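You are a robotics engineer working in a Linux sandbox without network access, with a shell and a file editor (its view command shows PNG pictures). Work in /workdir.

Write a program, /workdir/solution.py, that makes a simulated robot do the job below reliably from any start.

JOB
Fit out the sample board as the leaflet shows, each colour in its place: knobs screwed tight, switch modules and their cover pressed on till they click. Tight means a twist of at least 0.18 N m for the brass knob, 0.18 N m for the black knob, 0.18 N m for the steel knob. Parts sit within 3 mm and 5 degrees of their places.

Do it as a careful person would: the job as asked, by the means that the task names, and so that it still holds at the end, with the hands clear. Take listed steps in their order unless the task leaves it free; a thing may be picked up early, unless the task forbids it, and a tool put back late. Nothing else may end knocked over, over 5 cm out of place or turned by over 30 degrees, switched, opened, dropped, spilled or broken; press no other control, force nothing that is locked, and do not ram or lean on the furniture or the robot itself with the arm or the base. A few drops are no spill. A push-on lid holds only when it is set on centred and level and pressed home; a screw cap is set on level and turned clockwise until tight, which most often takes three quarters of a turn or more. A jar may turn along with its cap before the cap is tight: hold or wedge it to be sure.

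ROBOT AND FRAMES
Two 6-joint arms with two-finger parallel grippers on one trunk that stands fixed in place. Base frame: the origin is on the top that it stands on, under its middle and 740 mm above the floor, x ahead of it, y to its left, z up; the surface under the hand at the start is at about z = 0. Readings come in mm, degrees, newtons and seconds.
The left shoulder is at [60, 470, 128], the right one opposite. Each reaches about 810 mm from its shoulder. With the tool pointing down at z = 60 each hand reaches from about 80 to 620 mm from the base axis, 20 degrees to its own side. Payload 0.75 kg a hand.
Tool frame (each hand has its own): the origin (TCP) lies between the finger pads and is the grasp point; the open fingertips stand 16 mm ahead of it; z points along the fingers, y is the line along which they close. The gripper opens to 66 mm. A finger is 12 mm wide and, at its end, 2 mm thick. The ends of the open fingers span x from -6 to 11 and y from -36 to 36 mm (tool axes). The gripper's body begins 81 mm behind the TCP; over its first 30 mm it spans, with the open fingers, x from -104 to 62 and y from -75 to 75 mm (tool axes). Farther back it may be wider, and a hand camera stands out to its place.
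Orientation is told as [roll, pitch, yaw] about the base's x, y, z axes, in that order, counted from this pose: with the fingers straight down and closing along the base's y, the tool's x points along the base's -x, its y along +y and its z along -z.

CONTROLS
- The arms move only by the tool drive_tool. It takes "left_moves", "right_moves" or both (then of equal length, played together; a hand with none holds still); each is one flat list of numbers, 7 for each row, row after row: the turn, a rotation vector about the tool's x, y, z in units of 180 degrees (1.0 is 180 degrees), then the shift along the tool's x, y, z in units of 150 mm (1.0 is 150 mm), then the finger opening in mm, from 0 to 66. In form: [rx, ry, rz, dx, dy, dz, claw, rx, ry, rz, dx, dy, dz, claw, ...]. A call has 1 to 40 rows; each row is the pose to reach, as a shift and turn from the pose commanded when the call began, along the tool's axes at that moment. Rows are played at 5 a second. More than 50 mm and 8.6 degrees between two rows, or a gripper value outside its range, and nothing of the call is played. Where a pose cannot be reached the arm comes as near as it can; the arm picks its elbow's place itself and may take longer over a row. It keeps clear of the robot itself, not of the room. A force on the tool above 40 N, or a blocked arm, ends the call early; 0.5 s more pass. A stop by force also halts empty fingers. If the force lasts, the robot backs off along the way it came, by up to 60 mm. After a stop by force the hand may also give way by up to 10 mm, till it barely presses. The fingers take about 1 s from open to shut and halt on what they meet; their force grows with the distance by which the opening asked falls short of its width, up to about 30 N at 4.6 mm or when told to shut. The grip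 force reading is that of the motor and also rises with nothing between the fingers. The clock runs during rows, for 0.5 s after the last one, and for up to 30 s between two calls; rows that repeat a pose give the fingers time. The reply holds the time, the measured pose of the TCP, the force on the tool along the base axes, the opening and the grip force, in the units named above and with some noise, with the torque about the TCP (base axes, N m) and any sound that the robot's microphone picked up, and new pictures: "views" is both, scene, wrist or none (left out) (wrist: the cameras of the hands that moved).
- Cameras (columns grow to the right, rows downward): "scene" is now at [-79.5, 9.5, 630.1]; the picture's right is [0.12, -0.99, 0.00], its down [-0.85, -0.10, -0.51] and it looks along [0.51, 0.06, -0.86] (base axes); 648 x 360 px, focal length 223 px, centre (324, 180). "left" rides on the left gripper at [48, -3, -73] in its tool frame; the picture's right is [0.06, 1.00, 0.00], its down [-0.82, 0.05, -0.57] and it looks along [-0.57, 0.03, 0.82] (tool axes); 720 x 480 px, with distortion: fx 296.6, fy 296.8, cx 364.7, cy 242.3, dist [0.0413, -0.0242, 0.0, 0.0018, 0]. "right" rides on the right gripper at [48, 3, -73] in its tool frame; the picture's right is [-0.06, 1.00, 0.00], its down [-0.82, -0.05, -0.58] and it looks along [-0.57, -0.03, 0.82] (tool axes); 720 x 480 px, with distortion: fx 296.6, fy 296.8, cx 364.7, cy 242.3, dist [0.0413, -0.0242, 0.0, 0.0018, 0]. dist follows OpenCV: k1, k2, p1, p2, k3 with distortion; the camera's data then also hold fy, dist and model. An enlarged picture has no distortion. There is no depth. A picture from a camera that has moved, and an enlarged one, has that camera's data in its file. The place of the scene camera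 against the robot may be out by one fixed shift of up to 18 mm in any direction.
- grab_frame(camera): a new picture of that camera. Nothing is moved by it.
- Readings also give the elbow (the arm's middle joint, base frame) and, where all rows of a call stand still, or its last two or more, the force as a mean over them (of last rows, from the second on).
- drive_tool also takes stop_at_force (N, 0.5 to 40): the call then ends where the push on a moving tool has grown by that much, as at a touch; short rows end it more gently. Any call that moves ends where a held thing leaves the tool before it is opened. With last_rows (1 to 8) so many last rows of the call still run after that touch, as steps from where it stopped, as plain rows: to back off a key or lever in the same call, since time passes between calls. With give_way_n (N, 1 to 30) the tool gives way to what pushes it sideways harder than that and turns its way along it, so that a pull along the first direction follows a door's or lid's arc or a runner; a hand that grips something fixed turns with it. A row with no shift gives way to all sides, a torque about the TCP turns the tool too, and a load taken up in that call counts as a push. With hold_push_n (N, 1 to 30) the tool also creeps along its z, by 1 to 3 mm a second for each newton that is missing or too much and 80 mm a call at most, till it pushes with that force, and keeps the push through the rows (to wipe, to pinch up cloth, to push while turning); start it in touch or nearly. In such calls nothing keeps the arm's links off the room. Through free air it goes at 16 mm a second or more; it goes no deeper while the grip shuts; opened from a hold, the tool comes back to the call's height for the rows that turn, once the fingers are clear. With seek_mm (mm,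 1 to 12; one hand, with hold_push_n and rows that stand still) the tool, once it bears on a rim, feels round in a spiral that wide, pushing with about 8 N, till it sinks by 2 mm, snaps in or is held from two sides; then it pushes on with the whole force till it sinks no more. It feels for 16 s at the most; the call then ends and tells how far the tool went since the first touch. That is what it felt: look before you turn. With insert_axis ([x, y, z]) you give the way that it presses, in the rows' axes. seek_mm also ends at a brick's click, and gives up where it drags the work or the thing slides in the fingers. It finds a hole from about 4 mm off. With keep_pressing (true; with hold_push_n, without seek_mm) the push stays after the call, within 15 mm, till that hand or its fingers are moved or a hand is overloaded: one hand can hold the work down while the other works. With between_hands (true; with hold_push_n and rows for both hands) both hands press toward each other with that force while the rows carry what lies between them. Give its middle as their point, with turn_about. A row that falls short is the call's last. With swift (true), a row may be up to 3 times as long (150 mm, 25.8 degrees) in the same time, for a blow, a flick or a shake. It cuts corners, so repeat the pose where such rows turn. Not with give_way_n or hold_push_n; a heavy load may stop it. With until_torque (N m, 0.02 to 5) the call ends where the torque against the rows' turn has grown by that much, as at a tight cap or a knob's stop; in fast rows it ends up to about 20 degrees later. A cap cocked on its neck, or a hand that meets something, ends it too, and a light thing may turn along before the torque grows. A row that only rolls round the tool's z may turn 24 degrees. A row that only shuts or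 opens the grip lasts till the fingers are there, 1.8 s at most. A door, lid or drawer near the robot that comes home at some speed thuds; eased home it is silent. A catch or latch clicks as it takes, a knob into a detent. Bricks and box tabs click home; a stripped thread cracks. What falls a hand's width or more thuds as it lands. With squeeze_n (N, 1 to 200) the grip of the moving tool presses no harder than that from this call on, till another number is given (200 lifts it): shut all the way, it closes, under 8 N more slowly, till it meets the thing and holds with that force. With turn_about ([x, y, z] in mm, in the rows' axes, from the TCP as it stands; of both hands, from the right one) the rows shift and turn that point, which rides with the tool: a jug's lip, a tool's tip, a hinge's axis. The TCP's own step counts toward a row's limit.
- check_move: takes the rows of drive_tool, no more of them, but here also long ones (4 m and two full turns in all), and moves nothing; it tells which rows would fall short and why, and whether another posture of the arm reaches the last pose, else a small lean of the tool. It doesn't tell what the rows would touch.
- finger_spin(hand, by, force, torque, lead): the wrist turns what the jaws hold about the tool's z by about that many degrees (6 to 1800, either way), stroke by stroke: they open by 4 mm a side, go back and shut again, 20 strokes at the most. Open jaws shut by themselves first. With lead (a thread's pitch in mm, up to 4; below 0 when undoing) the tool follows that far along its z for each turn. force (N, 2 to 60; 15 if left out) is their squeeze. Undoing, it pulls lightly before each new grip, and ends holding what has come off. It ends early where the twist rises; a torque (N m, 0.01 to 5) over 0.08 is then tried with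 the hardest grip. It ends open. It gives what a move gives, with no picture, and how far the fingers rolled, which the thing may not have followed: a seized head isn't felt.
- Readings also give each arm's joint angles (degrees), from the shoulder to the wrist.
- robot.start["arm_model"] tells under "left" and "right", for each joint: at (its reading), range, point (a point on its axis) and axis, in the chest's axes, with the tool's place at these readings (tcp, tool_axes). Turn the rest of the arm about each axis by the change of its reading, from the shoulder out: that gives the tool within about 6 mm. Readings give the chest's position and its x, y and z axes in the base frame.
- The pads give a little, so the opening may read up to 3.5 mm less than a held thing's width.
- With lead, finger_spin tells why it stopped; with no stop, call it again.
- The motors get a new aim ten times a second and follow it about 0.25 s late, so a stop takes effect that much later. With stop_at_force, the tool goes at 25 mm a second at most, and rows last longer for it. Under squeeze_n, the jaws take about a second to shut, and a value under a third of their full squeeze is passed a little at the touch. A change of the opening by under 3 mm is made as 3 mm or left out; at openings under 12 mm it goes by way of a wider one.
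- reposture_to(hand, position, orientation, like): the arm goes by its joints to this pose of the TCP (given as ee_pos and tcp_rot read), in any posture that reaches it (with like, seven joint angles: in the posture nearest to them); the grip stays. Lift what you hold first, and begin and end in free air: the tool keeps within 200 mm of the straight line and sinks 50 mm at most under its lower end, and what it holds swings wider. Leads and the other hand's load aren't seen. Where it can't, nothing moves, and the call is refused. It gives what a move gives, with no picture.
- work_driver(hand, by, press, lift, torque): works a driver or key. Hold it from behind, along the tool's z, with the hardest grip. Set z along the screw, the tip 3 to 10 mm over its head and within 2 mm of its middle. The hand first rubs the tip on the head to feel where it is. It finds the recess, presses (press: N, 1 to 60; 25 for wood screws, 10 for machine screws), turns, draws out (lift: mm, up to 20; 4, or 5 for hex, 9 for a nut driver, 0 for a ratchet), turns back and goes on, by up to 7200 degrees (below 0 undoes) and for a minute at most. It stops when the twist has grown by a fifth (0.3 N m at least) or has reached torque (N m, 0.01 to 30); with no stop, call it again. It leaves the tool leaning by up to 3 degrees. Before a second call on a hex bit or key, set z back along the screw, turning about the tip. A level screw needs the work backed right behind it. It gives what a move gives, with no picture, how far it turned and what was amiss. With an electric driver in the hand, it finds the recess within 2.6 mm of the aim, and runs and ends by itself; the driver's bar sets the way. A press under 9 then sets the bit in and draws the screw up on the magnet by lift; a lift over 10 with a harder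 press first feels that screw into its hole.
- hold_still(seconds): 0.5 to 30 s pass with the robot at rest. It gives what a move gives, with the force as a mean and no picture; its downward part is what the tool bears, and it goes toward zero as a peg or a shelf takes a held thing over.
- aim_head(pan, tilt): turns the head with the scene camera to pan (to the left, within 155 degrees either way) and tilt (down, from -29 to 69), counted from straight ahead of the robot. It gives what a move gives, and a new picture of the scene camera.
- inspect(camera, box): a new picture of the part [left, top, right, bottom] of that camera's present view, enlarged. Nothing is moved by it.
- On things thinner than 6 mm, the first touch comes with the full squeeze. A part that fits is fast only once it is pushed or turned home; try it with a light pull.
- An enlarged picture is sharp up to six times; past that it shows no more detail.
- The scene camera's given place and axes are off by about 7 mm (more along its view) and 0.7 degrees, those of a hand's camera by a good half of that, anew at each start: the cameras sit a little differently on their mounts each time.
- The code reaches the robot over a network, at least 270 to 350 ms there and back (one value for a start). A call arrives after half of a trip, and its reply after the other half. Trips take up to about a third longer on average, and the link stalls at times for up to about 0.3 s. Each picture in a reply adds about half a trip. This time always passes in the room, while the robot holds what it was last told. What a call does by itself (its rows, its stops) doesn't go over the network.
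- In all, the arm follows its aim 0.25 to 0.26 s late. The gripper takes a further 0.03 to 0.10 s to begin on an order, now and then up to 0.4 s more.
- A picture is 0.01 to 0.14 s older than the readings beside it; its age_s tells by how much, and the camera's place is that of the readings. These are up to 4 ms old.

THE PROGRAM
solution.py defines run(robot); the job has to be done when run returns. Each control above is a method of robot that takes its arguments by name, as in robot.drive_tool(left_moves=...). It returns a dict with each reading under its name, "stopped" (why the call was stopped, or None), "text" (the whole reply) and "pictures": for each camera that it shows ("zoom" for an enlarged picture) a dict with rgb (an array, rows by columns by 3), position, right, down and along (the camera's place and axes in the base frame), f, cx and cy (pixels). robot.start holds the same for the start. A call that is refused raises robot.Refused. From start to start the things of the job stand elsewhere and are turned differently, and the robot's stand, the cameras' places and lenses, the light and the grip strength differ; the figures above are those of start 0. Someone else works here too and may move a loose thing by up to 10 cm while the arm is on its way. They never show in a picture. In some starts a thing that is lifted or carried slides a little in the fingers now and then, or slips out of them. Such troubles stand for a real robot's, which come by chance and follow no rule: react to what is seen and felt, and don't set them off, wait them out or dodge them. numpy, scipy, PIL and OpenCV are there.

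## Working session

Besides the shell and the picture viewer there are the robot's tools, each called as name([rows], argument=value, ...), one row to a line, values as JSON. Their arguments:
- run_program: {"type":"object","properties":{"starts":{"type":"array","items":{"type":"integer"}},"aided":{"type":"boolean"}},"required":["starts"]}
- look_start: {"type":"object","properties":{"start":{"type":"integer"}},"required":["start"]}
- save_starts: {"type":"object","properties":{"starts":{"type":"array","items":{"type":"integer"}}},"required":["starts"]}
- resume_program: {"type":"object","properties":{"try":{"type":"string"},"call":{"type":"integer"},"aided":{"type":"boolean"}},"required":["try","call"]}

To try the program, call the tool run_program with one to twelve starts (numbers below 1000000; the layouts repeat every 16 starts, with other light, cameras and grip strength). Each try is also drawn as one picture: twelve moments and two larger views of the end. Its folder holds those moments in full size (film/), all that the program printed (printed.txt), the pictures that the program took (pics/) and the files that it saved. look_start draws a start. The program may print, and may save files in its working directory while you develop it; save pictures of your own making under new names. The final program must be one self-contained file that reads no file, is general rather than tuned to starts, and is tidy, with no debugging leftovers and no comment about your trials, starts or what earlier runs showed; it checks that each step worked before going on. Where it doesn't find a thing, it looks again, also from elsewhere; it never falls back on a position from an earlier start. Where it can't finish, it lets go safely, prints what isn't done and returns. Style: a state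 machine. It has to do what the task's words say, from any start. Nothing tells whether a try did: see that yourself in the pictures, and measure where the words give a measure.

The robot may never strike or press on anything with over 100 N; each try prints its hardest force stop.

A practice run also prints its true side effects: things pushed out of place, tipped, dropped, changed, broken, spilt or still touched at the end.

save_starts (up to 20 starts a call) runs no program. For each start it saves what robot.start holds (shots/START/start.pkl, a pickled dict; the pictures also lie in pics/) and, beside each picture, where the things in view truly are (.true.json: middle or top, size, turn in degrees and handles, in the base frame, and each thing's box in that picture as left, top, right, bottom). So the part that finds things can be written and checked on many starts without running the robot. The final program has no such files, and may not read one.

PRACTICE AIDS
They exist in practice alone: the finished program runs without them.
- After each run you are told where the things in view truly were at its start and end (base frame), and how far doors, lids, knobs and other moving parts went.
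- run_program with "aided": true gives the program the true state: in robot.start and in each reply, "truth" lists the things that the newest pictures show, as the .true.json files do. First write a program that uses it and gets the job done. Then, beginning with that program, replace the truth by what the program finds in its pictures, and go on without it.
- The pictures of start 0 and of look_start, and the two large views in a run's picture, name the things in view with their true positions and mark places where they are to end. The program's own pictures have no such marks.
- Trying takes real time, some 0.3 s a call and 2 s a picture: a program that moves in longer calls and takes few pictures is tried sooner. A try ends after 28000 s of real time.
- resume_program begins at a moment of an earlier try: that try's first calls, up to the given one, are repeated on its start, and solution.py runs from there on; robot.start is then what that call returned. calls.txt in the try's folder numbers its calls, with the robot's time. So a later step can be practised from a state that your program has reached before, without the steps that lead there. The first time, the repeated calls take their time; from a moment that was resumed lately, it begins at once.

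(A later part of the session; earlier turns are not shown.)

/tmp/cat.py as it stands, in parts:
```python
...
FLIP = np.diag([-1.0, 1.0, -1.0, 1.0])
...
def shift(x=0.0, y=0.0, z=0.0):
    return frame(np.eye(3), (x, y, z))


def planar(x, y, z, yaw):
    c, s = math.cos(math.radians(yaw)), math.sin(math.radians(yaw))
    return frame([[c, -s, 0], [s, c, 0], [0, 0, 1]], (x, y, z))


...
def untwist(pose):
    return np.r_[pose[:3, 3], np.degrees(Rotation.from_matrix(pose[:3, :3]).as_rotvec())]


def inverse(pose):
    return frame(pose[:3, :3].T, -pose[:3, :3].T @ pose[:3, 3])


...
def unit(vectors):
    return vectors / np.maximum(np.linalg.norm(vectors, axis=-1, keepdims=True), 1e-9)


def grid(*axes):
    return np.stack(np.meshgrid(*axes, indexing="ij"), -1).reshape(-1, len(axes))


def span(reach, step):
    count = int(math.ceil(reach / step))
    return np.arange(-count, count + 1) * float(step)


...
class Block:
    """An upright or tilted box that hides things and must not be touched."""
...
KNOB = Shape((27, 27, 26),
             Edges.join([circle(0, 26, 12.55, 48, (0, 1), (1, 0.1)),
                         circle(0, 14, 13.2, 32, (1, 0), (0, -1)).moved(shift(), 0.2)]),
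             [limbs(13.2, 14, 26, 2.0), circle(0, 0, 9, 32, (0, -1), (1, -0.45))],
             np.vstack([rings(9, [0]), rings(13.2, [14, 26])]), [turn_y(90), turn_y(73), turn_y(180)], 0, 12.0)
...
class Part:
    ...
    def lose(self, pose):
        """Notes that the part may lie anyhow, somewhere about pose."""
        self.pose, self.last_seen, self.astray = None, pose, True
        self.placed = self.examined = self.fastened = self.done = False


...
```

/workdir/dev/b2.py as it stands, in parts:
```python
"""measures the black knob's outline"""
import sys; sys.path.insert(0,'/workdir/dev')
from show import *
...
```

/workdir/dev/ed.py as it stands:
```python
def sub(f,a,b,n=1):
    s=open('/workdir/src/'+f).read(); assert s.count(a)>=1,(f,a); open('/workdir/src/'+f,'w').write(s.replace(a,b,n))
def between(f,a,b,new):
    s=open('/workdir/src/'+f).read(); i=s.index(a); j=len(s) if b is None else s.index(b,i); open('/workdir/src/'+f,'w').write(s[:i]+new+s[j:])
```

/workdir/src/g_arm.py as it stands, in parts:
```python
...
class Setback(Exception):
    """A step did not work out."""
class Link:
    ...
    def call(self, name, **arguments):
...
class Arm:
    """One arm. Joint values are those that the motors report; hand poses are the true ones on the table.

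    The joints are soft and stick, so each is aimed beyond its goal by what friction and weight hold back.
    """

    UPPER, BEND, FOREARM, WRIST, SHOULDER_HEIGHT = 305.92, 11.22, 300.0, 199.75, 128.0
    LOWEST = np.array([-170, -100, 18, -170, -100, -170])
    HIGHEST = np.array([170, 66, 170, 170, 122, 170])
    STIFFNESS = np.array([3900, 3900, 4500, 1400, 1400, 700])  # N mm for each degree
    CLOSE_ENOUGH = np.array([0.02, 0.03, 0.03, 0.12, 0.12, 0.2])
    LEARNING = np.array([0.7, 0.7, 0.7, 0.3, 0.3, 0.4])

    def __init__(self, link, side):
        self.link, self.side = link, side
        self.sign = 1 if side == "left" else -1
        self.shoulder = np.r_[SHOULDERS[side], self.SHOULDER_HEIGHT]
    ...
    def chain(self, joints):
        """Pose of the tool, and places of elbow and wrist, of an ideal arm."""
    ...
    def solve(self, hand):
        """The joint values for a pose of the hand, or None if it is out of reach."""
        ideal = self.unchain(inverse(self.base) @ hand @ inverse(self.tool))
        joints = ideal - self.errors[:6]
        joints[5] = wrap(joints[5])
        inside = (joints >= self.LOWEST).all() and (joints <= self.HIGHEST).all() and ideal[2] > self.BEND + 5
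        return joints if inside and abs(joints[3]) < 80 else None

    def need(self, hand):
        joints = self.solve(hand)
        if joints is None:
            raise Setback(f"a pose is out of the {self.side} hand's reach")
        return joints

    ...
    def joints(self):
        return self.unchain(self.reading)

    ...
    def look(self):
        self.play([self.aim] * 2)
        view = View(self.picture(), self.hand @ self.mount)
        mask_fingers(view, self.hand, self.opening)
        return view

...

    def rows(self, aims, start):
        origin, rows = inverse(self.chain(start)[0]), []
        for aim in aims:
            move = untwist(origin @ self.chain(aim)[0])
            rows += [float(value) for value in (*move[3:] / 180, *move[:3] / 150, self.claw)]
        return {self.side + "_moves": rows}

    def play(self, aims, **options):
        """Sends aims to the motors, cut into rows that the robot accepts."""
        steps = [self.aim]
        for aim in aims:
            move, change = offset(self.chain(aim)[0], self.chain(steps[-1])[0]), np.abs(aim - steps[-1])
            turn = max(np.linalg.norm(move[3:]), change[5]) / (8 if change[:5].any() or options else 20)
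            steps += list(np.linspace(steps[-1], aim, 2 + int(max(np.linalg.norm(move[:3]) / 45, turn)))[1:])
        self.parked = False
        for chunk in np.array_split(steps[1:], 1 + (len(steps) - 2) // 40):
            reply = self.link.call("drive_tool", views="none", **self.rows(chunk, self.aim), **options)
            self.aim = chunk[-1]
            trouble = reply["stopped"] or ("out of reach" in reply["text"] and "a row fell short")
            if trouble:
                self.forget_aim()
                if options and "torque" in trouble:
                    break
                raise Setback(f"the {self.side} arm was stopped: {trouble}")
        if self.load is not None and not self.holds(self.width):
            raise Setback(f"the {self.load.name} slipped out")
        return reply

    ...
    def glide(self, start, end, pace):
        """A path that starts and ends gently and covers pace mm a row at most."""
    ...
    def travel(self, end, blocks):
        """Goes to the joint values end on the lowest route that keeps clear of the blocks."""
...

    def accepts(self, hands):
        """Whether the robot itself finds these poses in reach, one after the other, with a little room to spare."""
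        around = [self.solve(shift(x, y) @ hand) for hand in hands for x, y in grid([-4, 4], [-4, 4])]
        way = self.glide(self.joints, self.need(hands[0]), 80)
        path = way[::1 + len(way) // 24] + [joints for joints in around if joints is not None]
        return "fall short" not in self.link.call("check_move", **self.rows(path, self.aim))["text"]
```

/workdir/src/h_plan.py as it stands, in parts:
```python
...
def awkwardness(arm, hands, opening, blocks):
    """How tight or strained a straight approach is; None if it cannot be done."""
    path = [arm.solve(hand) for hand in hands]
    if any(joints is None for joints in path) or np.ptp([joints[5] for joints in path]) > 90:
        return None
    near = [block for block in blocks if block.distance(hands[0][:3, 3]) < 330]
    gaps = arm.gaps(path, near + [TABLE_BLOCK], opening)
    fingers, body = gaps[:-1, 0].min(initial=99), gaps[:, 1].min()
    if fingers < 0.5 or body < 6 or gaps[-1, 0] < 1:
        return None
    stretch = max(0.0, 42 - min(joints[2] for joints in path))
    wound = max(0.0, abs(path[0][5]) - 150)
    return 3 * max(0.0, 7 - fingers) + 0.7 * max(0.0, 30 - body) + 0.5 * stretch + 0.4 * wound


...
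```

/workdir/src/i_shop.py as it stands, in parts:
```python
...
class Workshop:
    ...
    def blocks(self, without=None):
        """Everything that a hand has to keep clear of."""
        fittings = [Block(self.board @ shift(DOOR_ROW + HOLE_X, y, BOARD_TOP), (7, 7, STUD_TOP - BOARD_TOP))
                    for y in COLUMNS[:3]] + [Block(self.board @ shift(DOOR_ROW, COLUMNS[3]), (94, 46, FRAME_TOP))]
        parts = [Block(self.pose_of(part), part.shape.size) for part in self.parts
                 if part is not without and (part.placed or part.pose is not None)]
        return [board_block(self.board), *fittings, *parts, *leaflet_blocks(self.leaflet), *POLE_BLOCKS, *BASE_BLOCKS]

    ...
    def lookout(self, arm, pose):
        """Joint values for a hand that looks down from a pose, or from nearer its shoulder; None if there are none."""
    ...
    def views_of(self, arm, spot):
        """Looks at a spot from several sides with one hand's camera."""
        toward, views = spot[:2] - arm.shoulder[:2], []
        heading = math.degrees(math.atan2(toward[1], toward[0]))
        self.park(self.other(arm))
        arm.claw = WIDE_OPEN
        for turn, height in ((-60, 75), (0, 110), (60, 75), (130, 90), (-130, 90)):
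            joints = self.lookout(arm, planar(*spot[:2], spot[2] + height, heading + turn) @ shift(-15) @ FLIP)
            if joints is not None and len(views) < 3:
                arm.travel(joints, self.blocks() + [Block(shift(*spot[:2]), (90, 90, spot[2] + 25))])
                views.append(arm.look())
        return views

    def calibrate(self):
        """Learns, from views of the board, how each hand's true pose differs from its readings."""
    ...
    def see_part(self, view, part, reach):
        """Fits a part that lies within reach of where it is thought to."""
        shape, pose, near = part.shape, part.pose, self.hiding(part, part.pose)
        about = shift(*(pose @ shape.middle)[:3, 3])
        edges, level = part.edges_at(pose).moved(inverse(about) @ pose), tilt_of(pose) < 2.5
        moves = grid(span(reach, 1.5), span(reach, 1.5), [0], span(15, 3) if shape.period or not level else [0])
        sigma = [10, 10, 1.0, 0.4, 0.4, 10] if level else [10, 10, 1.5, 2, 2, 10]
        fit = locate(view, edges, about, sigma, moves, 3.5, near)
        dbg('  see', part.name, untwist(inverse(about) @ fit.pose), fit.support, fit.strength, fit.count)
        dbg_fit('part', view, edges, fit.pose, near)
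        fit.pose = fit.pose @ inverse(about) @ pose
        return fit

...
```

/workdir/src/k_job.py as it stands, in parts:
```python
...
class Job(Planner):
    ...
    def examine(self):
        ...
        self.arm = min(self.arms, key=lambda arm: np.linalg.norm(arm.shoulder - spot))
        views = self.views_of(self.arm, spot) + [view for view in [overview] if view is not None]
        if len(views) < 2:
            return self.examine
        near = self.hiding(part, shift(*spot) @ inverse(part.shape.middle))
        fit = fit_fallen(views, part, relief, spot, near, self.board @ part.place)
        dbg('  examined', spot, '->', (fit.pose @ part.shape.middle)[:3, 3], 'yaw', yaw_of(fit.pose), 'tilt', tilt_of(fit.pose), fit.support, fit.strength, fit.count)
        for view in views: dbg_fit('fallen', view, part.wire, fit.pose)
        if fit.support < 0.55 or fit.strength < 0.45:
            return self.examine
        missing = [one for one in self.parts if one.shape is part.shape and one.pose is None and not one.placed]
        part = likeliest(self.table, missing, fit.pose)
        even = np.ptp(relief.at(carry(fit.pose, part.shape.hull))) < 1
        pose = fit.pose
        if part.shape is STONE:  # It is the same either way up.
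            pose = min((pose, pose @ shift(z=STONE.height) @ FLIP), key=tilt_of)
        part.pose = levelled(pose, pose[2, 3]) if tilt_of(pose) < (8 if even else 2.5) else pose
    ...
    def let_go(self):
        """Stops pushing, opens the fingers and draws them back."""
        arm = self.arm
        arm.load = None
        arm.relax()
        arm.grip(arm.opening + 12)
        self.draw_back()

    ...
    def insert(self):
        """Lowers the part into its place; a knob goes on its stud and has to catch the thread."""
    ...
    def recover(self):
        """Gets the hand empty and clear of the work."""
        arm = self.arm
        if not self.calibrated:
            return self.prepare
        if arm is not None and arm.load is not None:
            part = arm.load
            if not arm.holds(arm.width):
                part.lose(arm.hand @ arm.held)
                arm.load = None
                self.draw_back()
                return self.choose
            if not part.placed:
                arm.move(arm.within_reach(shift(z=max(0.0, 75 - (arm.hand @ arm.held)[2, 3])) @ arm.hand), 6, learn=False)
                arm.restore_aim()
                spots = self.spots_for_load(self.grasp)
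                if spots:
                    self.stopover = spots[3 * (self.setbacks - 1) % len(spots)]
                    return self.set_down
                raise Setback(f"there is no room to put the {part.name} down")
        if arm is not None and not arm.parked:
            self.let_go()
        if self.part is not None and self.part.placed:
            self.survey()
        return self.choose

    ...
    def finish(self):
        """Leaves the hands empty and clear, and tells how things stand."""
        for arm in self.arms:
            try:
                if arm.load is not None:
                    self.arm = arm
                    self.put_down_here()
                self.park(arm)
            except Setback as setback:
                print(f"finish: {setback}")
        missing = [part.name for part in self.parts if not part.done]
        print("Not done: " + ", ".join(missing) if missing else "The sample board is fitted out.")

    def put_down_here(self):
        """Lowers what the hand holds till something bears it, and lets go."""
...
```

```bash
cd /workdir && cp -r src old/src_025 && cat dev/ed.py && cat src/d_trail.py && cat src/b_shapes.py
```

```text
def sub(f,a,b,n=1):
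    s=open('/workdir/src/'+f).read(); assert s.count(a)>=1,(f,a); open('/workdir/src/'+f,'w').write(s.replace(a,b,n))
def between(f,a,b,new):
    s=open('/workdir/src/'+f).read(); i=s.index(a); j=len(s) if b is None else s.index(b,i); open('/workdir/src/'+f,'w').write(s[:i]+new+s[j:])
# ---------------------------------------------------------------------------------------------
# Finding a part that has fallen and may lie anyhow
# ---------------------------------------------------------------------------------------------

class Relief:
    """How high the known things reach round a spot."""

    REACH = 130

    def __init__(self, spot, board, blocks):
        self.corner = spot[:2] - self.REACH
        steps = np.arange(2 * self.REACH + 1.0)
        ground = grid(steps + self.corner[0], steps + self.corner[1], [0.0])
        x, y, _ = carry(inverse(board), ground).T
        height = BOARD_TOP * within(x, y, *BOARD_SIZE[:2])
        for column in COLUMNS:
            height[within(x - STONE_ROW, y - column, 52, 52) | within(x - DOOR_ROW, y - column, 102, 58)] = POCKET_FLOOR
        for block in blocks:
            if block.distance(spot) < 1.5 * self.REACH:
                height = np.maximum(height, 200 * (1 - block.entry(ground + 200 * UP, ground, 0.0)))
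        self.height = height.reshape(len(steps), -1).astype(np.float32)

    def at(self, points):
        return sample(self.height, (points[..., :2] - self.corner)[..., ::-1])

    def along_sight(self, eye, point, above):
        """Where the line from eye through point comes within some height of what lies under it."""
        levels = np.arange(100, -1, -1.0)[:, None]
        ray = eye + (point - eye) * (eye[2] - levels) / (eye[2] - point[2])
        return ray[np.argmax(ray[:, 2] <= self.at(ray) + above)]


def resting_poses(shape, tumble, relief, spot):
    """The poses in which a part that has made a tumble can lie near a spot, flat or propped up on something."""
    flat = shape.size[0] > 45
    reach, step = (32, 4) if shape.size[0] > 90 else (21, 3)
    places = spot * [1, 1, 0] + grid(span(reach, step), span(reach, step), [0])
    slopes = [np.eye(4)] + [turn_z(way) @ turn_y(angle) @ turn_z(-way) for angle in range(7, 43 if flat else 22, 7)
                            for way in range(0, 360, 30 if flat else 60)]
    upright = abs(tumble[2, 2]) > 0.99
    hull, poses = (shape.hull - shape.middle[:3, 3]) * [0.92, 0.92, 1], []
    for yaw in np.arange(0, (min(shape.period, 180) or 1) if upright else 360, 7.5 if flat else 15):
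        turns = np.array([slope @ turn_z(yaw) @ tumble for slope in slopes])
        points = hull @ turns[:, :3, :3].transpose(0, 2, 1)
        heights = (relief.at(points[:, None] + places[:, None]) - points[:, None, :, 2]).max(-1)
        chosen = heights < heights.min(0) + 0.3
        chosen[0] |= heights[0] < heights.min(0) + 8
        slope, place = np.nonzero(chosen)
        found = turns[slope]
        found[:, :3, 3] = places[place] + heights[slope, place, None] * UP
        poses.append(found @ inverse(shape.middle))
    return np.concatenate(poses)


def blackness(views, part, poses):
    """For a black part, whose edges are faint on the board: how dark the pictures are where it would be."""
    if part.finish != "black":
        return np.zeros(len(poses))
    points = grid([-4, 4], [-4, 4], [15, 22]) @ poses[:, :3, :3].transpose(0, 2, 1)
    shades = [sample(view.smooth, view.pixels(points + poses[:, None, :3, 3])).max(2) for view in views]
    return -0.3 * np.log(np.clip(shades, 20, 70) + 10).mean((0, 2))


def pose_scores(views, part, poses, blur_mm):
    """How well a part fits the pictures at each of many poses."""
    edges = part.wire.only(np.arange(0, len(part.wire.point), 1 + len(part.wire.point) // 110))
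    back, places = poses[:, :3, :3].transpose(0, 2, 1), poses[:, None, :3, 3]
    points, along = edges.point @ back + places, edges.along @ back
    scores = len(views) * blackness(views, part, poses)
    for view in views:
        seen = edges.facing((view.eye - places) @ poses[:, :3, :3])
        at = view.pixels(points)
        u, v = np.moveaxis(unit(view.pixels(points + 0.3 * along) - at), 2, 0)
        scale = view.focal[0] / np.linalg.norm(places.mean(0) - view.eye)
        ridges = sample(view.ridges(round(max(1.0, blur_mm * scale), 1)), at)
        scores += ((ridges[..., 0] * (v * v - u * u) - ridges[..., 1] * 2 * u * v) * seen).sum(1) / (seen.sum(1) + 5)
    return scores


def best_apart(poses, scores, hull, count, apart):
    """The best poses among those whose hulls differ from each other's."""
    order = np.argsort(-scores)[:1500]
    points = hull @ poses[order, :3, :3].transpose(0, 2, 1) + poses[order, None, :3, 3]
    marks = np.hstack([points.mean(1), points.min(1), points.max(1)])
    kept, free = [], np.ones(len(order), bool)
    while free.any() and len(kept) < count:
        kept.append(free.argmax())
        free &= np.abs(marks - marks[kept[-1]]).max(1) > apart
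    return poses[order[kept]]


def climb(views, part, poses, scores):
    """Improves the best of some poses by random nudges that grow finer; gives the few best that are left."""
    shape, chance = part.shape, np.random.default_rng(0)
    for count, size in ((60, 3.5), (60, 2.6), (40, 2.0), (24, 1.5), (12, 1.1), (8, 0.8)):
        sigma = size * np.repeat([0.8, math.degrees(2.6 / np.linalg.norm(shape.size))], 3)
        nudges = [shape.middle @ twist(nudge) @ inverse(shape.middle) for nudge in chance.normal(0, sigma, (90, 6))]
        trials = best_apart(poses, scores, shape.hull, count, 1.5 * size)[:, None] @ np.array([np.eye(4)] + nudges)
        scores = pose_scores(views, part, trials.reshape(-1, 4, 4), min(size, 2.5)).reshape(len(trials), -1)
        poses, scores = trials[np.arange(len(trials)), scores.argmax(1)], scores.max(1)
    return best_apart(poses, scores, shape.hull, 4, 2.0)


def fit_fallen(views, part, relief, spot, blocks, place):
    """The pose, upright or not, that best explains what several views show about a spot.

    A pose counts for less if nothing bears the part there, and for a little more if it is level or in its place.
    """
    shape, fits = part.shape, []
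    slacks = [part.wire.moved(np.eye(4), 1.2 if view.dist is None else 0.4) for view in views]
    core = (shape.hull - shape.middle[:3, 3]) * [0.8, 0.8, 1]
    for tumble in [np.eye(4)] + shape.tumbles:
        poses = resting_poses(shape, tumble, relief, spot)
        scores = np.concatenate([pose_scores(views, part, some, 2.5)
                                 for some in np.array_split(poses, 1 + len(poses) // 3000)])
        starts = [(pose, 6) for pose in climb(views, part, poses, scores)]
        if tilt_of(starts[0][0]) < 25:
            middle = starts[0][0] @ shape.middle
            starts.append((levelled(middle, middle[2, 3]) @ inverse(shape.middle), 0.5))
        for pose, lean in starts:
            fit = refine(views, slacks, pose, pose, [3, 3, 3, lean, lean, 6], (4, 3, 2, 1.5), blocks)
            hull = carry(fit.pose @ shape.middle, core)
            gap = (hull[:, 2] - relief.at(hull)).min()
            fit.strength *= min(1.0, fit.count / 140)
            fit.strength += 0.03 * (tilt_of(fit.pose) < 4) - 0.04 * max(0.0, -gap - 2.5, gap - 4)
            fits.append(fit)
            dbg('     fallen', round(tilt_of(tumble)), fit.pose[:3, 3], round(tilt_of(fit.pose)), fit.support, fit.strength, fit.count, gap)
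    if np.linalg.norm(place[:2, 3] - spot[:2]) < 40:
        fits.append(refine(views, slacks, place, place, [0.7, 0.7, 3, 0.7, 0.7, 0.7], (8, 5, 3, 2, 1.5), blocks))
        fits[-1].strength += 0.05 if fits[-1].support > 0.75 else -1
    return max(fits, key=lambda fit: fit.strength + blackness(views, part, fit.pose[None])[0])


def behind(table, blocks, margin):
    """The part of a table map that the blocks fill in its picture."""
    eye, points = table.views[0].eye, table.points.reshape(-1, 3)
    filled = np.zeros(len(points), bool)
    for block in blocks:
        filled |= block.hides(eye, eye + 1.04 * (points - eye), margin)
    return filled.reshape(table.valid.shape)


def likeliest(table, parts, pose):
    """Which of some parts of one shape has the colour that a table map shows at a pose."""
    maps, spot = colour_maps(table.tone), behind(table, [Block(pose, parts[0].shape.size)], -3.0)
    return max(parts, key=lambda part: maps[part.finish][spot].sum())


def odd_spots(table, before, part, on_board, explained):
    """Spots of a table map where there is something that nothing known explains, the likeliest for a part first.

    On the table that is whatever differs from the bare top, and on the board what has changed since before.
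    """
    odd = ramp((np.abs(table.tone) / [0.25, 0.06, 0.06]).max(2), 0.6, 1.3)
    change = np.zeros_like(odd)
    if before is not None:
        ratio = cv2.GaussianBlur(np.log((table.rgb + 12) / (before.rgb + 12)), (0, 0), 0.7)
        change = ramp(np.abs(ratio - np.median(ratio[table.valid], 0)).max(2), 0.08, 0.25)
    likeness = colour_maps(table.tone)[part.finish]
    weight = np.where(behind(table, on_board, 3.0), change * (0.8 + 0.4 * likeness),
                      np.maximum(odd, likeness) * (0.3 + 0.5 * change + 0.4 * likeness))
    reach = np.min([np.linalg.norm(table.points[..., :2] - shoulder, axis=2) for shoulder in SHOULDERS.values()], 0)
    weight *= clear_of_robot(table) & ~behind(table, explained, 5.0) & (reach < 690)
    score = cv2.GaussianBlur(weight.astype(np.float32), (0, 0), 0.3 * part.shape.size[:2].mean() / table.STEP)
    favour = 1.0
    if part.last_seen is not None:
        favour = 0.5 + np.exp(-np.linalg.norm(table.points[..., :2] - part.last_seen[:2, 3], axis=2) / 120)
    spots, peaks = [], (score == cv2.dilate(score, np.ones((15, 15), np.uint8))) & (score > 0.12)
    for point in table.points[peaks][np.argsort(-(score * favour)[peaks])]:
        if all(np.linalg.norm(point - spot) > 30 for spot in spots):
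            spots.append(point)
    return spots


# ---------------------------------------------------------------------------------------------
# Shapes
# ---------------------------------------------------------------------------------------------

ANY, DARK_INSIDE, BRIGHT_INSIDE, WARM_INSIDE = range(4)


class Edges:
    """Points along the edges of a shape, each with the two faces that meet there."""

    FIELDS = ("point", "along", "outward", "face_a", "face_b", "contrast", "slack", "group", "outline")

    def __init__(self, **fields):
        self.__dict__.update(fields)

    @staticmethod
    def run(points, along, outward, face_a, face_b, contrast=ANY):
        """One edge. Its slack, which is none at first, tells how far it may lie from its nominal place."""
        count = len(points)
        vectors = [unit(np.broadcast_to(np.array(v, float), (count, 3))) for v in (along, outward, face_a, face_b)]
        marks = [np.full(count, value) for value in (contrast, 0.0, 0, False)]
        return Edges(**dict(zip(Edges.FIELDS, [np.array(points, float), *vectors, *marks])))

    @staticmethod
    def join(parts):
        fields = {name: np.concatenate([getattr(part, name) for part in parts]) for name in Edges.FIELDS}
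        starts = np.cumsum([0] + [part.group.max(initial=0) + 1 for part in parts])
        fields["group"] = np.concatenate([part.group + start for part, start in zip(parts, starts)])
        return Edges(**fields)

    def changed(self, **fields):
        return Edges(**dict(self.__dict__, **fields))

    def moved(self, pose, slack=0.0):
        turned = {name: getattr(self, name) @ pose[:3, :3].T for name in ("along", "outward", "face_a", "face_b")}
        return self.changed(point=carry(pose, self.point), slack=self.slack + slack, **turned)

    def peeping(self, slope):
        """The same edges under an overhang: they show only to a look that is flatter than slope."""
        return self.changed(face_b=unit(self.outward - slope * UP))

    def outlined(self):
        """The same edges where they cannot be told from their own faces: they show only in the outline."""
        return self.changed(outline=np.ones(len(self.point), bool))

    def facing(self, eye):
        sight = unit(eye - self.point)
        a, b = ((sight * face).sum(-1) > 0.06 for face in (self.face_a, self.face_b))
        return np.where(self.outline, a ^ b, a | b)

    def only(self, chosen):
        return Edges(**{name: getattr(self, name)[chosen] for name in Edges.FIELDS})


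def line(start, end, outward, face_a, face_b, step, contrast=ANY, margin=1.5):
    start, end = np.array(start, float), np.array(end, float)
    length = np.linalg.norm(end - start)
    steps = np.linspace(margin, length - margin, max(3, int(length / step) + 1)) / length
    return Edges.run(start + steps[:, None] * (end - start), end - start, outward, face_a, face_b, contrast)


def rectangle(x, y, z, length, width, step, face=UP, contrast=ANY, margin=1.5):
    """The four edges of a level face that looks up or down."""
    sides = []
    for out in np.array([[1.0, 0, 0], [-1, 0, 0], [0, 1, 0], [0, -1, 0]]):
        half = np.array([length / 2, width / 2, 0])
        middle, reach = np.array([x, y, z]) + out * half, out[[1, 0, 2]] * half
        sides.append(line(middle - reach, middle + reach, out, face, out, step, contrast, margin))
    return Edges.join(sides)


def circle(x, z, radius, count, face_a, face_b, contrast=ANY):
    """A level circle in four arcs; the faces are given as (outward, upward)."""
    arcs = []
    for angle in np.split((np.arange(count) + 0.5) * 2 * np.pi / count + np.pi / 4, 4):
        out = np.stack([np.cos(angle), np.sin(angle), 0 * angle], 1)
        arcs.append(Edges.run(out * radius + [x, 0, z], np.cross(UP, out), out, out * face_a[0] + UP * face_a[1],
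                              out * face_b[0] + UP * face_b[1], contrast))
    return Edges.join(arcs)


def cuboid(length, width, bottom, top, step):
    return Edges.join([rectangle(0, 0, top, length, width, step), rectangle(0, 0, bottom, length, width, step * 1.5, -UP)])


def uprights(length, width, bottom, top, step):
    """The four upright edges of a box."""
    return Edges.join([line((x * length / 2, y * width / 2, bottom), (x * length / 2, y * width / 2, top), (x, y, 0),
                            (x, 0, 0), (0, y, 0), step) for x, y in grid([-1, 1], [-1, 1])])


def limbs(radius, bottom, top, step):
    """The sides of an upright cylinder, which show as edges only in its outline."""
    side = line((radius, 0, bottom), (radius, 0, top), (1, 0, 0), (1, -0.27, 0), (1, 0.27, 0), step).outlined()
    return Edges.join([side.moved(turn_z(angle), 0.2) for angle in range(0, 360, 30)])


def slab(length, width, levels):
    """Points that fill level rectangles."""
    return grid(*(np.linspace(-side / 2, side / 2, 2 + int(side / 9)) for side in (length, width)), levels)


def rings(radius, levels):
    return np.vstack([circle(0, z, radius, 12, (0, 1), (0, 1)).point for z in levels])


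class Block:
    """An upright or tilted box that hides things and must not be touched."""

    def __init__(self, pose, size):
        self.half = np.array(size, float) / 2
        self.pose = pose @ shift(z=self.half[2])

    def distance(self, points):
        beyond = np.abs(carry(inverse(self.pose), points)) - self.half
        return np.linalg.norm(np.maximum(beyond, 0), axis=-1) + np.minimum(beyond.max(-1), 0)

    def entry(self, eye, points, margin):
        """How far along the way from eye to each point the block begins, as a share of that way."""
        local = inverse(self.pose)
        start = carry(local, eye)
        ray = carry(local, points) - start
        ray = np.where(np.abs(ray) < 1e-9, 1e-9, ray)
        a, b = (-self.half - margin - start) / ray, (self.half + margin - start) / ray
        near, far = np.minimum(a, b).max(-1), np.maximum(a, b).min(-1)
        return np.where((near < far) & (far > 0), near, np.inf)

    def hides(self, eye, points, margin=1.0):
        return self.entry(eye, points, margin) < 1


class Shape:
    """One kind of part.

    edges are those that fix its pose from above, and more_edges those that matter when it lies otherwise. hull holds
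    the points on which it can rest, and tumbles the turns by which it can fall over. period is the turn after which
    it looks the same, and grip_depth tells how far the fingertips reach down its sides.
    """

    def __init__(self, size, edges, more_edges, hull, tumbles, period, grip_depth):
        self.size, self.edges, self.hull, self.tumbles = np.array(size, float), edges, hull, tumbles
        self.wire = Edges.join([edges.changed(contrast=0 * edges.contrast), *more_edges])
        self.height, self.period, self.grip_depth = self.size[2], period, grip_depth
        self.middle = shift(z=self.height / 2)


HOLE_X = -20.0
STONE = Shape((50, 50, 20), cuboid(50, 50, 0, 20, 2.5), [uprights(50, 50, 0, 20, 3.0)],
              slab(50, 50, [0, 20]), [turn_y(90)], 90, 10.0)
DOOR = Shape((100, 56, 18),
             Edges.join([cuboid(100, 56, 0, 18, 3.0), circle(HOLE_X, 18, 3.3, 16, (0, 1), (0, 1), DARK_INSIDE)]),
             [uprights(100, 56, 0, 18, 3.0)], slab(100, 56, [0]), [], 360, 9.0)
KNOB = Shape((27, 27, 26),
             Edges.join([circle(0, 26, 12.55, 48, (0, 1), (1, 0.1)),
                         circle(0, 14, 13.2, 32, (1, 0), (0, -1)).moved(shift(), 0.2)]),
             [limbs(13.2, 14, 26, 2.0), circle(0, 0, 9, 32, (0, -1), (1, -0.45))],
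             np.vstack([rings(9, [0]), rings(13.2, [14, 26])]), [turn_y(90), turn_y(73), turn_y(180)], 0, 12.0)
KNOB_OUTLINE = Edges.join([circle(0, 25.3, 13.45, 48, (0, 1), (1, 0)), circle(0, 17.9, 13.15, 48, (1, 0), (0, -1)),
                           limbs(13.3, 17, 26, 2.0)]).outlined()
KNOB_SILHOUETTE = Edges.join([circle(0, 25.3, 13.4, 48, (0, 1), (1, 0)), circle(0, 17.9, 13.2, 48, (1, 0), (1, -0.6)),
                              circle(0, 14.3, 12.7, 40, (1, -0.6), (0, -1)), limbs(13.4, 14, 26, 2.0),
                              limbs(6.8, 2.5, 11, 2.0), circle(0, 0.3, 8.8, 32, (0, -1), (1, -0.7))]).outlined()
MODULE = Shape((36, 28, 27),
               Edges.join([rectangle(0, 0, 26.7, 35.5, 27.5, 1.8, margin=2.0),
                           rectangle(0, 0, 15.3, 35.7, 27.7, 1.8, -UP, BRIGHT_INSIDE, 2.0),
                           rectangle(0, 0, 0, 30, 24, 2.5, -UP, DARK_INSIDE).peeping(0.24)]
                          + [line((x, -11, 27), (x, 11, 27), (x, 0, 0), UP, UP, 1.5, DARK_INSIDE) for x in (-0.55, 0.55)]),
               [uprights(35.6, 27.6, 15.3, 26.7, 2.0), uprights(30, 24, 0, 13, 2.5)],
               np.vstack([slab(30, 24, [0]), slab(36, 28, [15, 27])]), [turn_y(85), turn_x(86), turn_y(180)], 180, 10.0)
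COVER = Shape((102, 54, 10), Edges.join([cuboid(102, 54, 0, 10, 3.5), rectangle(0, 0, 10, 75, 29.6, 3.5)]),
              [], slab(102, 54, [0]), [], 180, 7.0)

BOARD_SIZE = (230.0, 350.0, 27.0)
BOARD_TOP = BOARD_SIZE[2]
POCKET_FLOOR = 21.0
FRAME_TOP = 33.0
STUD_TOP = 46.0
COLUMNS = (125.0, 40.0, -45.0, -130.0)
STONE_ROW, DOOR_ROW, MODULE_PITCH = -66.0, 40.0, 37.0
BOARD_EDGES = Edges.join(
    [rectangle(0, 0, BOARD_TOP, *BOARD_SIZE[:2], 5)]
    + [rectangle(STONE_ROW, y, BOARD_TOP, 51.6, 51.6, 4, contrast=WARM_INSIDE) for y in COLUMNS]
    + [rectangle(DOOR_ROW, y, BOARD_TOP, 101.6, 57.6, 4, contrast=WARM_INSIDE) for y in COLUMNS[:3]]
    + [rectangle(DOOR_ROW, COLUMNS[3], FRAME_TOP, 94, 46, 3, contrast=BRIGHT_INSIDE)]
    + [rectangle(DOOR_ROW + side * MODULE_PITCH / 2, COLUMNS[3], FRAME_TOP, 30.3, 24.4, 3, contrast=DARK_INSIDE)
       for side in (-1, 1)])

LEAFLET_FACE = twist([0, 0, 1, 0, -60, 0])
LEAFLET_EDGES = rectangle(152, 0, 0, 304, 420, 8).moved(LEAFLET_FACE)
SHOULDERS = {"left": np.array([60.0, 470.0]), "right": np.array([60.0, -470.0])}
POLE = np.array([20.0, 0.0])


def solid_blocks(shape, pose, grow):
    """The blocks that a part fills; the cover is a frame round its window."""
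    base = pose @ shift(z=-grow / 2)
    if shape is not COVER:
        return [Block(base, shape.size + grow)]
    bars = [(0, 20.9, 102, 12.2), (44.25, 0, 13.5, 54)]
    return [Block(base @ shift(side * x, side * y), np.add((length, width, shape.height), grow))
            for x, y, length, width in bars for side in (-1, 1)]


def board_block(board):
    return Block(board, BOARD_SIZE)


def leaflet_blocks(leaflet):
    """The leaning sheet and its stand; the leaflet's frame is in the middle of its front foot."""
    if leaflet is None:
        return []
    return [Block(leaflet @ LEAFLET_FACE @ shift(152, 0, -60), (306, 420, 60)),
            Block(leaflet @ shift(135), (120, 420, 130))]
```

```bash
cd /workdir && cat > /tmp/e.py <<'E'
import sys; sys.path.insert(0,'/workdir/dev')
from ed import *
between('g_arm.py','    def rows(self, aims, start):','    def play(','''    def rows(self, aims):
        origin = inverse(self.chain(self.aim)[0])
        moves = np.array([untwist(origin @ self.chain(aim)[0]) for aim in aims])
        return np.c_[moves[:, 3:] / 180, moves[:, :3] / 150, np.full(len(moves), self.claw)]

    def send(self, control, rows, **options):
        return self.link.call(control, **{self.side + "_moves": rows.ravel().tolist()}, **options)

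''')
sub('g_arm.py','''reply = self.link.call("drive_tool", views="none", **self.rows(chunk, self.aim), **options)''','''reply = self.send("drive_tool", self.rows(chunk), views="none", **options)''')
between('g_arm.py','    def accepts(self, hands):',None,'''    def accepts(self, hands):
        """Whether the robot finds the arm clear of its own body at these poses, with a little room to spare."""
        around = [self.solve(shift(x, y) @ hand) for hand in hands for x, y in grid([-4, 4], [-4, 4])]
        way = self.glide(self.joints, self.need(hands[0]), 80)
        rows = self.rows(way[::1 + len(way) // 24] + [joints for joints in around if joints is not None])
        for before, turn in zip(rows[:, :3], rows[1:, :3]):
            if np.linalg.norm(turn - before) > 1:  # Else a turn of over 180 degrees would go the other way round.
                turn -= 2 * unit(turn)
        return "robot's body" not in self.send("check_move", rows)["text"]


''')
sub('h_plan.py','''    wound = max(0.0, abs(path[0][5]) - 150)
    return 3 * max(0.0, 7 - fingers) + 0.7 * max(0.0, 30 - body) + 0.5 * stretch + 0.4 * wound''','''    wound = max(0.0, abs(path[0][5]) - 150)
    strained = max(0.0, 9 - min(arm.wrist_room(joints) for joints in path))
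    return 3 * max(0.0, 7 - fingers) + 0.7 * max(0.0, 30 - body) + 0.5 * stretch + 0.4 * wound + 0.5 * strained ** 2''')
sub('g_arm.py','''    LOWEST = np.array([-170, -100, 18, -170, -100, -170])
    HIGHEST = np.array([170, 66, 170, 170, 122, 170])''','''    LOWEST = np.array([-170, -100, 18, -80, -100, -170])
    HIGHEST = np.array([170, 66, 170, 80, 122, 170])''')
sub('g_arm.py','''        return joints if inside and abs(joints[3]) < 80 else None
''','''        return joints if inside else None

    def wrist_room(self, joints):
        """How far the joints of the wrist are from their ends."""
        return np.minimum(joints - self.LOWEST, self.HIGHEST - joints)[3:].min()
''')
sub('i_shop.py','''            joints = self.lookout(arm, planar(*spot[:2], spot[2] + height, heading + turn) @ shift(-15) @ FLIP)
            if joints is not None and len(views) < 3:
                arm.travel(joints, self.blocks() + [Block(shift(*spot[:2]), (90, 90, spot[2] + 25))])
                views.append(arm.look())
''','''            joints = self.lookout(arm, planar(*spot[:2], spot[2] + height, heading + turn) @ shift(-15) @ FLIP)
            if joints is not None:
                arm.travel(joints, self.blocks() + [Block(shift(*spot[:2]), (90, 90, spot[2] + 25))])
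                views.append(arm.look())
            if len(views) == 3:
                break
''')
sub('i_shop.py','''span(15, 3) if shape.period or not level else [0])
        sigma = [10, 10, 1.0, 0.4, 0.4, 10] if level else [10, 10, 1.5, 2, 2, 10]
''','''[0] if shape is KNOB else span(15, 3))
        sigma = [10, 10, 1.0, 0.4, 0.4, 10] if level else [10, 10, 1.5, 2, 2, 10]
        if shape is KNOB and not level:  # One view says little about the way that its axis points.
            sigma[3:] = [0.5, 0.5, 0.5]
''')
sub('k_job.py','''                raise Setback(f"there is no room to put the {part.name} down")
''','''                self.put_down_here()
                return self.choose
''')
sub('k_job.py','''        arm = self.arm
        arm.load, hand = None, arm.hand
''','''        arm = self.arm
        arm.load.lose(arm.hand @ arm.held)
        arm.load, hand = None, arm.hand
''')
sub('k_job.py','fit.support < 0.55 or fit.strength < 0.45','fit.support < 0.65 or fit.strength < 0.5')
E
python3 /tmp/e.py && grep -h "examined" runs/02[1235]*/trace.txt | awk '{print $(NF-2), $(NF-1), $NF}' | sort -n | awk '{printf "%s/%s ", $1,$2}'; echo; cat dev/slips.py | head -30; cat dev/edge.py
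```

```text
0.14/-0.14 0.17/-0.31 0.18/-0.03 0.19/0.15 0.20/0.13 0.21/0.02 0.21/0.09 0.21/0.09 0.23/-0.00 0.23/0.06 0.23/0.12 0.23/0.16 0.24/0.03 0.24/0.04 0.25/-0.32 0.25/0.09 0.25/0.16 0.26/0.23 0.26/0.25 0.27/-0.05 0.27/0.23 0.28/0.09 0.28/0.14 0.28/0.20 0.28/0.21 0.29/0.11 0.29/0.21 0.29/0.25 0.30/0.17 0.30/0.19 0.30/0.22 0.30/0.23 0.31/0.21 0.32/0.14 0.32/0.20 0.33/0.08 0.33/0.19 0.33/0.29 0.34/0.05 0.34/0.18 0.34/0.20 0.35/0.09 0.35/0.21 0.35/0.26 0.36/0.20 0.37/-0.27 0.37/0.24 0.38/0.15 0.38/0.29 0.39/0.20 0.39/0.22 0.40/0.30 0.41/0.20 0.42/0.34 0.43/0.21 0.43/0.27 0.44/0.16 0.44/0.31 0.44/0.36 0.45/0.25 0.45/0.33 0.46/0.28 0.46/0.29 0.46/0.32 0.46/0.34 0.46/0.35 0.47/0.33 0.48/0.29 0.48/0.32 0.48/0.34 0.49/0.31 0.50/0.32 0.50/0.33 0.50/0.41 0.51/-0.02 0.51/0.04 0.51/0.34 0.51/0.40 0.51/0.42 0.52/0.39 0.52/0.41 0.52/0.41 0.53/0.28 0.53/0.41 0.53/0.45 0.54/0.48 0.55/0.34 0.55/0.38 0.55/0.40 0.55/0.41 0.55/0.42 0.56/0.38 0.56/0.39 0.56/0.42 0.57/0.38 0.57/0.40 0.57/0.45 0.58/0.40 0.58/0.43 0.58/0.45 0.59/0.39 0.59/0.45 0.59/0.48 0.60/0.39 0.60/0.42 0.60/0.45 0.60/0.49 0.61/0.44 0.61/0.45 0.61/0.47 0.61/0.48 0.61/0.48 0.62/0.34 0.62/0.37 0.62/0.46 0.62/0.49 0.63/0.46 0.64/0.47 0.65/0.46 0.67/0.47 0.68/0.61 0.69/0.42 0.69/0.50 0.69/0.60 0.70/0.50 0.71/0.52 0.72/0.54 0.72/0.61 0.74/0.46 0.74/0.63 0.75/0.55 0.75/0.61 0.76/0.62 0.77/0.51 0.77/0.58 0.78/0.56 0.78/0.66 0.78/0.66 0.79/0.65 0.80/0.71 0.80/0.77 0.83/0.57 0.83/0.64 0.83/0.71 0.84/0.70 0.84/0.75 0.84/0.79 0.85/0.54 0.85/0.66 0.85/0.68 0.85/0.71 0.85/0.72 0.85/0.83 0.86/0.50 0.86/0.65 0.86/0.69 0.86/0.74 0.86/0.80 0.86/0.80 0.86/0.80 0.86/0.82 0.86/0.84 0.86/0.84 0.87/0.60 0.87/0.75 0.87/0.81 0.87/0.81 0.87/0.82 0.87/0.85 0.88/0.79 0.88/0.81 0.88/0.85 0.88/0.86 0.88/0.86 0.89/0.70 0.89/0.74 0.89/0.75 0.89/0.76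 0.89/0.77 0.89/0.77 0.89/0.78 0.89/0.80 0.89/0.81 0.89/0.87 0.89/0.87 0.89/0.87 0.89/0.87 0.90/0.52 0.90/0.68 0.90/0.75 0.90/0.75 0.90/0.76 0.90/0.77 0.90/0.78 0.90/0.79 0.90/0.79 0.90/0.79 0.90/0.79 0.90/0.83 0.90/0.84 0.90/0.88 0.91/0.68 0.91/0.69 0.91/0.72 0.91/0.74 0.91/0.76 0.91/0.78 0.91/0.80 0.91/0.80 0.91/0.81 0.91/0.82 0.91/0.82 0.91/0.82 0.91/0.82 0.91/0.82 0.91/0.83 0.91/0.84 0.92/0.77 0.92/0.77 0.92/0.78 0.92/0.81 0.92/0.83 0.92/0.83 0.92/0.84 0.92/0.84 0.92/0.88 0.92/0.90 0.92/0.90 0.93/0.72 0.93/0.77 0.93/0.80 0.93/0.81 0.93/0.83 0.93/0.84 0.93/0.85 0.93/0.88 0.93/0.90 0.93/0.92 0.94/0.77 0.94/0.78 0.94/0.80 0.94/0.84 0.94/0.84 0.94/0.85 0.94/0.87 0.94/0.89 0.94/0.90 0.94/0.91 0.94/0.92 0.94/0.94 0.95/0.74 0.95/0.80 0.95/0.83 0.95/0.84 0.95/0.85 0.95/0.87 0.95/0.88 0.95/0.92 0.95/0.93 0.95/0.97 0.96/0.83 0.96/0.84 0.96/0.84 0.96/0.84 0.96/0.84 0.96/0.88 0.96/0.89 0.96/0.89 0.96/0.91 0.96/0.91 0.96/0.92 0.96/0.92 0.96/0.93 0.96/0.96 0.96/0.96 0.96/0.98 0.96/0.98 0.97/0.44 0.97/0.77 0.97/0.79 0.97/0.80 0.97/0.83 0.97/0.84 0.97/0.85 0.97/0.87 0.97/0.88 0.97/0.89 0.97/0.90 0.97/0.90 0.97/0.90 0.97/0.90 0.97/0.91 0.97/0.91 0.97/0.91 0.97/0.93 0.97/0.93 0.97/0.94 0.97/0.96 0.97/0.97 0.97/0.97 0.97/0.98 0.97/0.98 0.97/0.98 0.97/0.98 0.97/0.99 0.98/0.79 0.98/0.80 0.98/0.82 0.98/0.83 0.98/0.85 0.98/0.85 0.98/0.85 0.98/0.85 0.98/0.85 0.98/0.85 0.98/0.88 0.98/0.88 0.98/0.88 0.98/0.89 0.98/0.90 0.98/0.90 0.98/0.91 0.98/0.91 0.98/0.92 0.98/0.94 0.98/0.94 0.98/0.96 0.98/0.96 0.98/0.96 0.98/0.96 0.98/0.96 0.98/0.97 0.98/0.97 0.98/0.97 0.98/0.97 0.98/0.98 0.98/0.99 0.98/0.99 0.98/0.99 0.98/0.99 0.98/0.99 0.98/1.00 0.98/1.00 0.98/1.02 0.99/0.02 0.99/0.86 0.99/0.86 0.99/0.88 0.99/0.89 0.99/0.89 0.99/0.90 0.99/0.90 0.99/0.92 0.99/0.92 0.99/0.93 0.99/0.93 0.99/0.93 0.99/0.93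 0.99/0.93 0.99/0.93 0.99/0.93 0.99/0.94 0.99/0.94 0.99/0.94 0.99/0.94 0.99/0.95 0.99/0.95 0.99/0.95 0.99/0.95 0.99/0.95 0.99/0.95 0.99/0.95 0.99/0.95 0.99/0.96 0.99/0.96 0.99/0.97 0.99/0.97 0.99/0.97 0.99/0.98 0.99/1.00 0.99/1.00 0.99/1.00 0.99/1.00 0.99/1.01 0.99/1.01 1.00/0.92 1.00/0.92 1.00/0.93 1.00/0.93 1.00/0.93 1.00/0.94 1.00/0.95 1.00/0.95 1.00/0.96 1.00/0.97 1.00/0.97 1.00/0.98 1.00/0.98 1.00/0.98 1.00/0.98 1.00/0.99 1.00/0.99 1.00/0.99 1.00/0.99 1.00/0.99 1.00/1.00 1.00/1.00 1.00/1.00 1.00/1.01 1.00/1.01 1.00/1.01 1.00/1.01 1.00/1.01 1.00/1.01 1.00/1.02 1.00/1.02 1.00/1.02 1.00/1.03 
import sys,glob,pickle,numpy as np
np.set_printoptions(precision=1,suppress=True,linewidth=200)
for d in sorted(sum((glob.glob(f'/workdir/runs/{a}*') for a in sys.argv[1:]),[])):
    try: L=pickle.load(open(d+'/log.pkl','rb'))
    except OSError: continue
    C=L['calls']; T=open(d+'/trace.txt').read().split('\n')
    for i,c in enumerate(C):
        if c.get('stopped') and 'left the tool' in c['stopped']:
            side='left' if '(left' in c['stopped'] else 'right'
            st=[l for l in T if 'STATE' in l and int(l[:4])<c['n']][-1]; name=' '.join(st.split()[4:])
            g=[l for l in T if '  grip ' in l and int(l[:4])<c['n']][-1]; gi=[x for x in C if x['n']==int(g[:4])][0]
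            key=name.replace('far ','').replace('near ','')
            after=next(([(np.array(t['centre']),round(t['yaw']),round(t.get('tilt',-1))) for t in x['truth'] if key in t['name']] for x in C[i+1:] if any(key in t['name'] for t in x.get('truth') or [])),None)
            print(d[-11:],c['n'],st.split()[3],name,'| since grip %.1fs'%(c['time_s']-gi['time_s']),c['stopped'][11:17],'of',len(c['args'][side+'_moves'])//7,'moved',np.array(c[side+'_ee_pos'])-gi[side+'_ee_pos'],'at',np.array(c[side+'_ee_pos']),'->',after,c.get('heard'))

# development only: lets go of every part once on its way, to practise finding and taking it again
_dropped=set(); _bring=Job.bring; print=lambda *a,**k: None
def bring(self):
    arm,part=self.arm,self.part
    if part.name in _dropped: return _bring(self)
    _dropped.add(part.name); rng=np.random.default_rng(int(abs(self.board[0,3])*1000)+len(_dropped))
    self.local_board=self.board; self.spin=self.grasp.spin if part.shape is DOOR else self.arm_for_place(part,arm)[1]
    side=arm.sign; w=part.shape.size[1]/2
    if rng.uniform()<0.7: P=planar(rng.uniform(-100,70),side*(175+rng.uniform(-0.2,1.0)*w),0,0)
    else: P=planar(-115-rng.uniform(-0.2,1.0)*w,side*rng.uniform(0,150),0,90*side*(part.shape is not KNOB))
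    goal=self.board@shift(z=36)@P@turn_z(self.spin)@inverse(arm.held@turn_z(self.grasp.spin))
    if arm.solve(goal) is None or min(b.distance(goal[:3,3]-[0,0,25]) for b in self.blocks(part)[1:])<25 or not arm.accepts([goal]): return _bring(self)
    arm.travel(arm.need(goal),self.blocks())
    dbg('DROP',part.name,(arm.hand@arm.held)[:3,3])
    arm.grip(66,5)
    raise Setback('let go')
Job.bring=bring
_choose=Job.choose
def choose(self):
    for p in self.parts:
        if p.failures>=5 and not p.done: p.done=True; dbg('GIVEN UP',p.name)
    return _choose(self)
Job.choose=choose
Job.inspect=Job.finish
```

```bash
cd /workdir && ls runs | cut -c1-3 | sort | uniq -c | awk '{printf "%s:%s ", $2,$1}'; echo; python3 dev/slips.py 01 020 021 023 2>&1 | cut -c1-230
```

```text
002:1 003:1 004:1 005:4 006:2 007:1 008:1 009:8 010:3 011:3 012:2 013:1 014:1 015:1 016:1 017:1 018:1 019:1 020:12 021:12 022:8 023:10 024:1 025:6 
/012_start0 90 bring marble sample | since grip 6.3s row 5  of 21 moved [ 5.2  4.  77.6] at [163.7 -52.2  97. ] -> None None
/016_start1 414 seat brass knob | since grip 151.1s row 4  of 4 moved [-175.  -248.5   37. ] at [388.  171.4  67.6] -> None None
020_start32 70 set_down marble sample | since grip 6.4s row 5  of 31 moved [-9.3 15.8 71.5] at [ 519.6 -289.2   96.1] -> [(array([ 524., -307.,   10.]), 64, 0)] None
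020_start32 481 bring black knob | since grip 5.8s row 6  of 29 moved [  3.1 -10.3  83.2] at [400.  446.6 113.1] -> [(array([396., 457.,  13.]), 110, 0)] None
020_start39 285 take green door | since grip 1.9s row 6  of 6 moved [-0.5 -0.8 24.8] at [517.4 376.2  47.6] -> [(array([517., 379.,   9.]), -66, 0)] None
020_start41 296 bring green door | since grip 8.9s row 17 of 29 moved [ 67.3 -50.5  24.6] at [363.3 -22.7  87.3] -> [(array([347., -19.,  46.]), 2, 12)] None
020_start43 87 bring marble sample | since grip 6.8s row 10 of 33 moved [30.6 90.  64.5] at [ 401.5 -308.7   90.5] -> [(array([ 395., -348.,   10.]), -10, 0)] None
020_start43 332 take green door | since grip 1.8s row 6  of 6 moved [ 0.1 -0.9 24.2] at [127.9 135.4  53.6] -> [(array([135., 138.,   9.]), -141, 0)] None
021_start33 102 bring marble sample | since grip 6.6s row 9  of 13 moved [-53.5 121.9  34.3] at [298.7 164.8  87.4] -> [(array([322.,  99.,  37.]), -90, 0)] None
021_start33 1178 bring black knob | since grip 7.0s row 5  of 21 moved [ 9.2 15.4 85. ] at [389.5 110.1 149.3] -> [(array([374.,  91.,  52.]), 127, 0)] None
021_start46 79 bring marble sample | since grip 7.3s row 12 of 33 moved [ 22.4 132.2  67.1] at [ 416.2 -239.    93. ] -> [(array([ 415., -283.,   10.]), 33, 0)] None
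021_start46 360 bring white door | since grip 6.7s row 8  of 8 moved [107.4   1.8  22.8] at [397.6 -13.8  85.6] -> [(array([376., -10.,  48.]), -93, 29)] None
023_start49 884 bring near switch module | since grip 5.6s row 7  of 15 moved [22.4 40.3 48.1] at [ 343.3 -193.    82.3] -> [(array([418., -94.,  32.]), -90, 0), (array([ 303., -222.,   14.]), -174, 82)] None
023_start50 83 bring marble sample | since grip 6.2s row 7  of 35 moved [ 3.  25.9 68.8] at [ 352.2 -345.4   93.7] -> [(array([ 333., -367.,   10.]), 74, 0)] None
023_start50 242 bring terrazzo sample | since grip 7.1s row 13 of 24 moved [ 18.  146.2  56.8] at [ 276.3 -335.1   82.4] -> [(array([ 284., -377.,   10.]), 8, 0)] None
023_start59 849 bring far switch module | since grip 5.7s row 6  of 19 moved [16.2 12.6 49.2] at [ 271.3 -323.5   82.4] -> [(array([ 234., -402.,   14.]), 138, 180), (array([ 540., -408.,   14.]), -50, 0)] None
```

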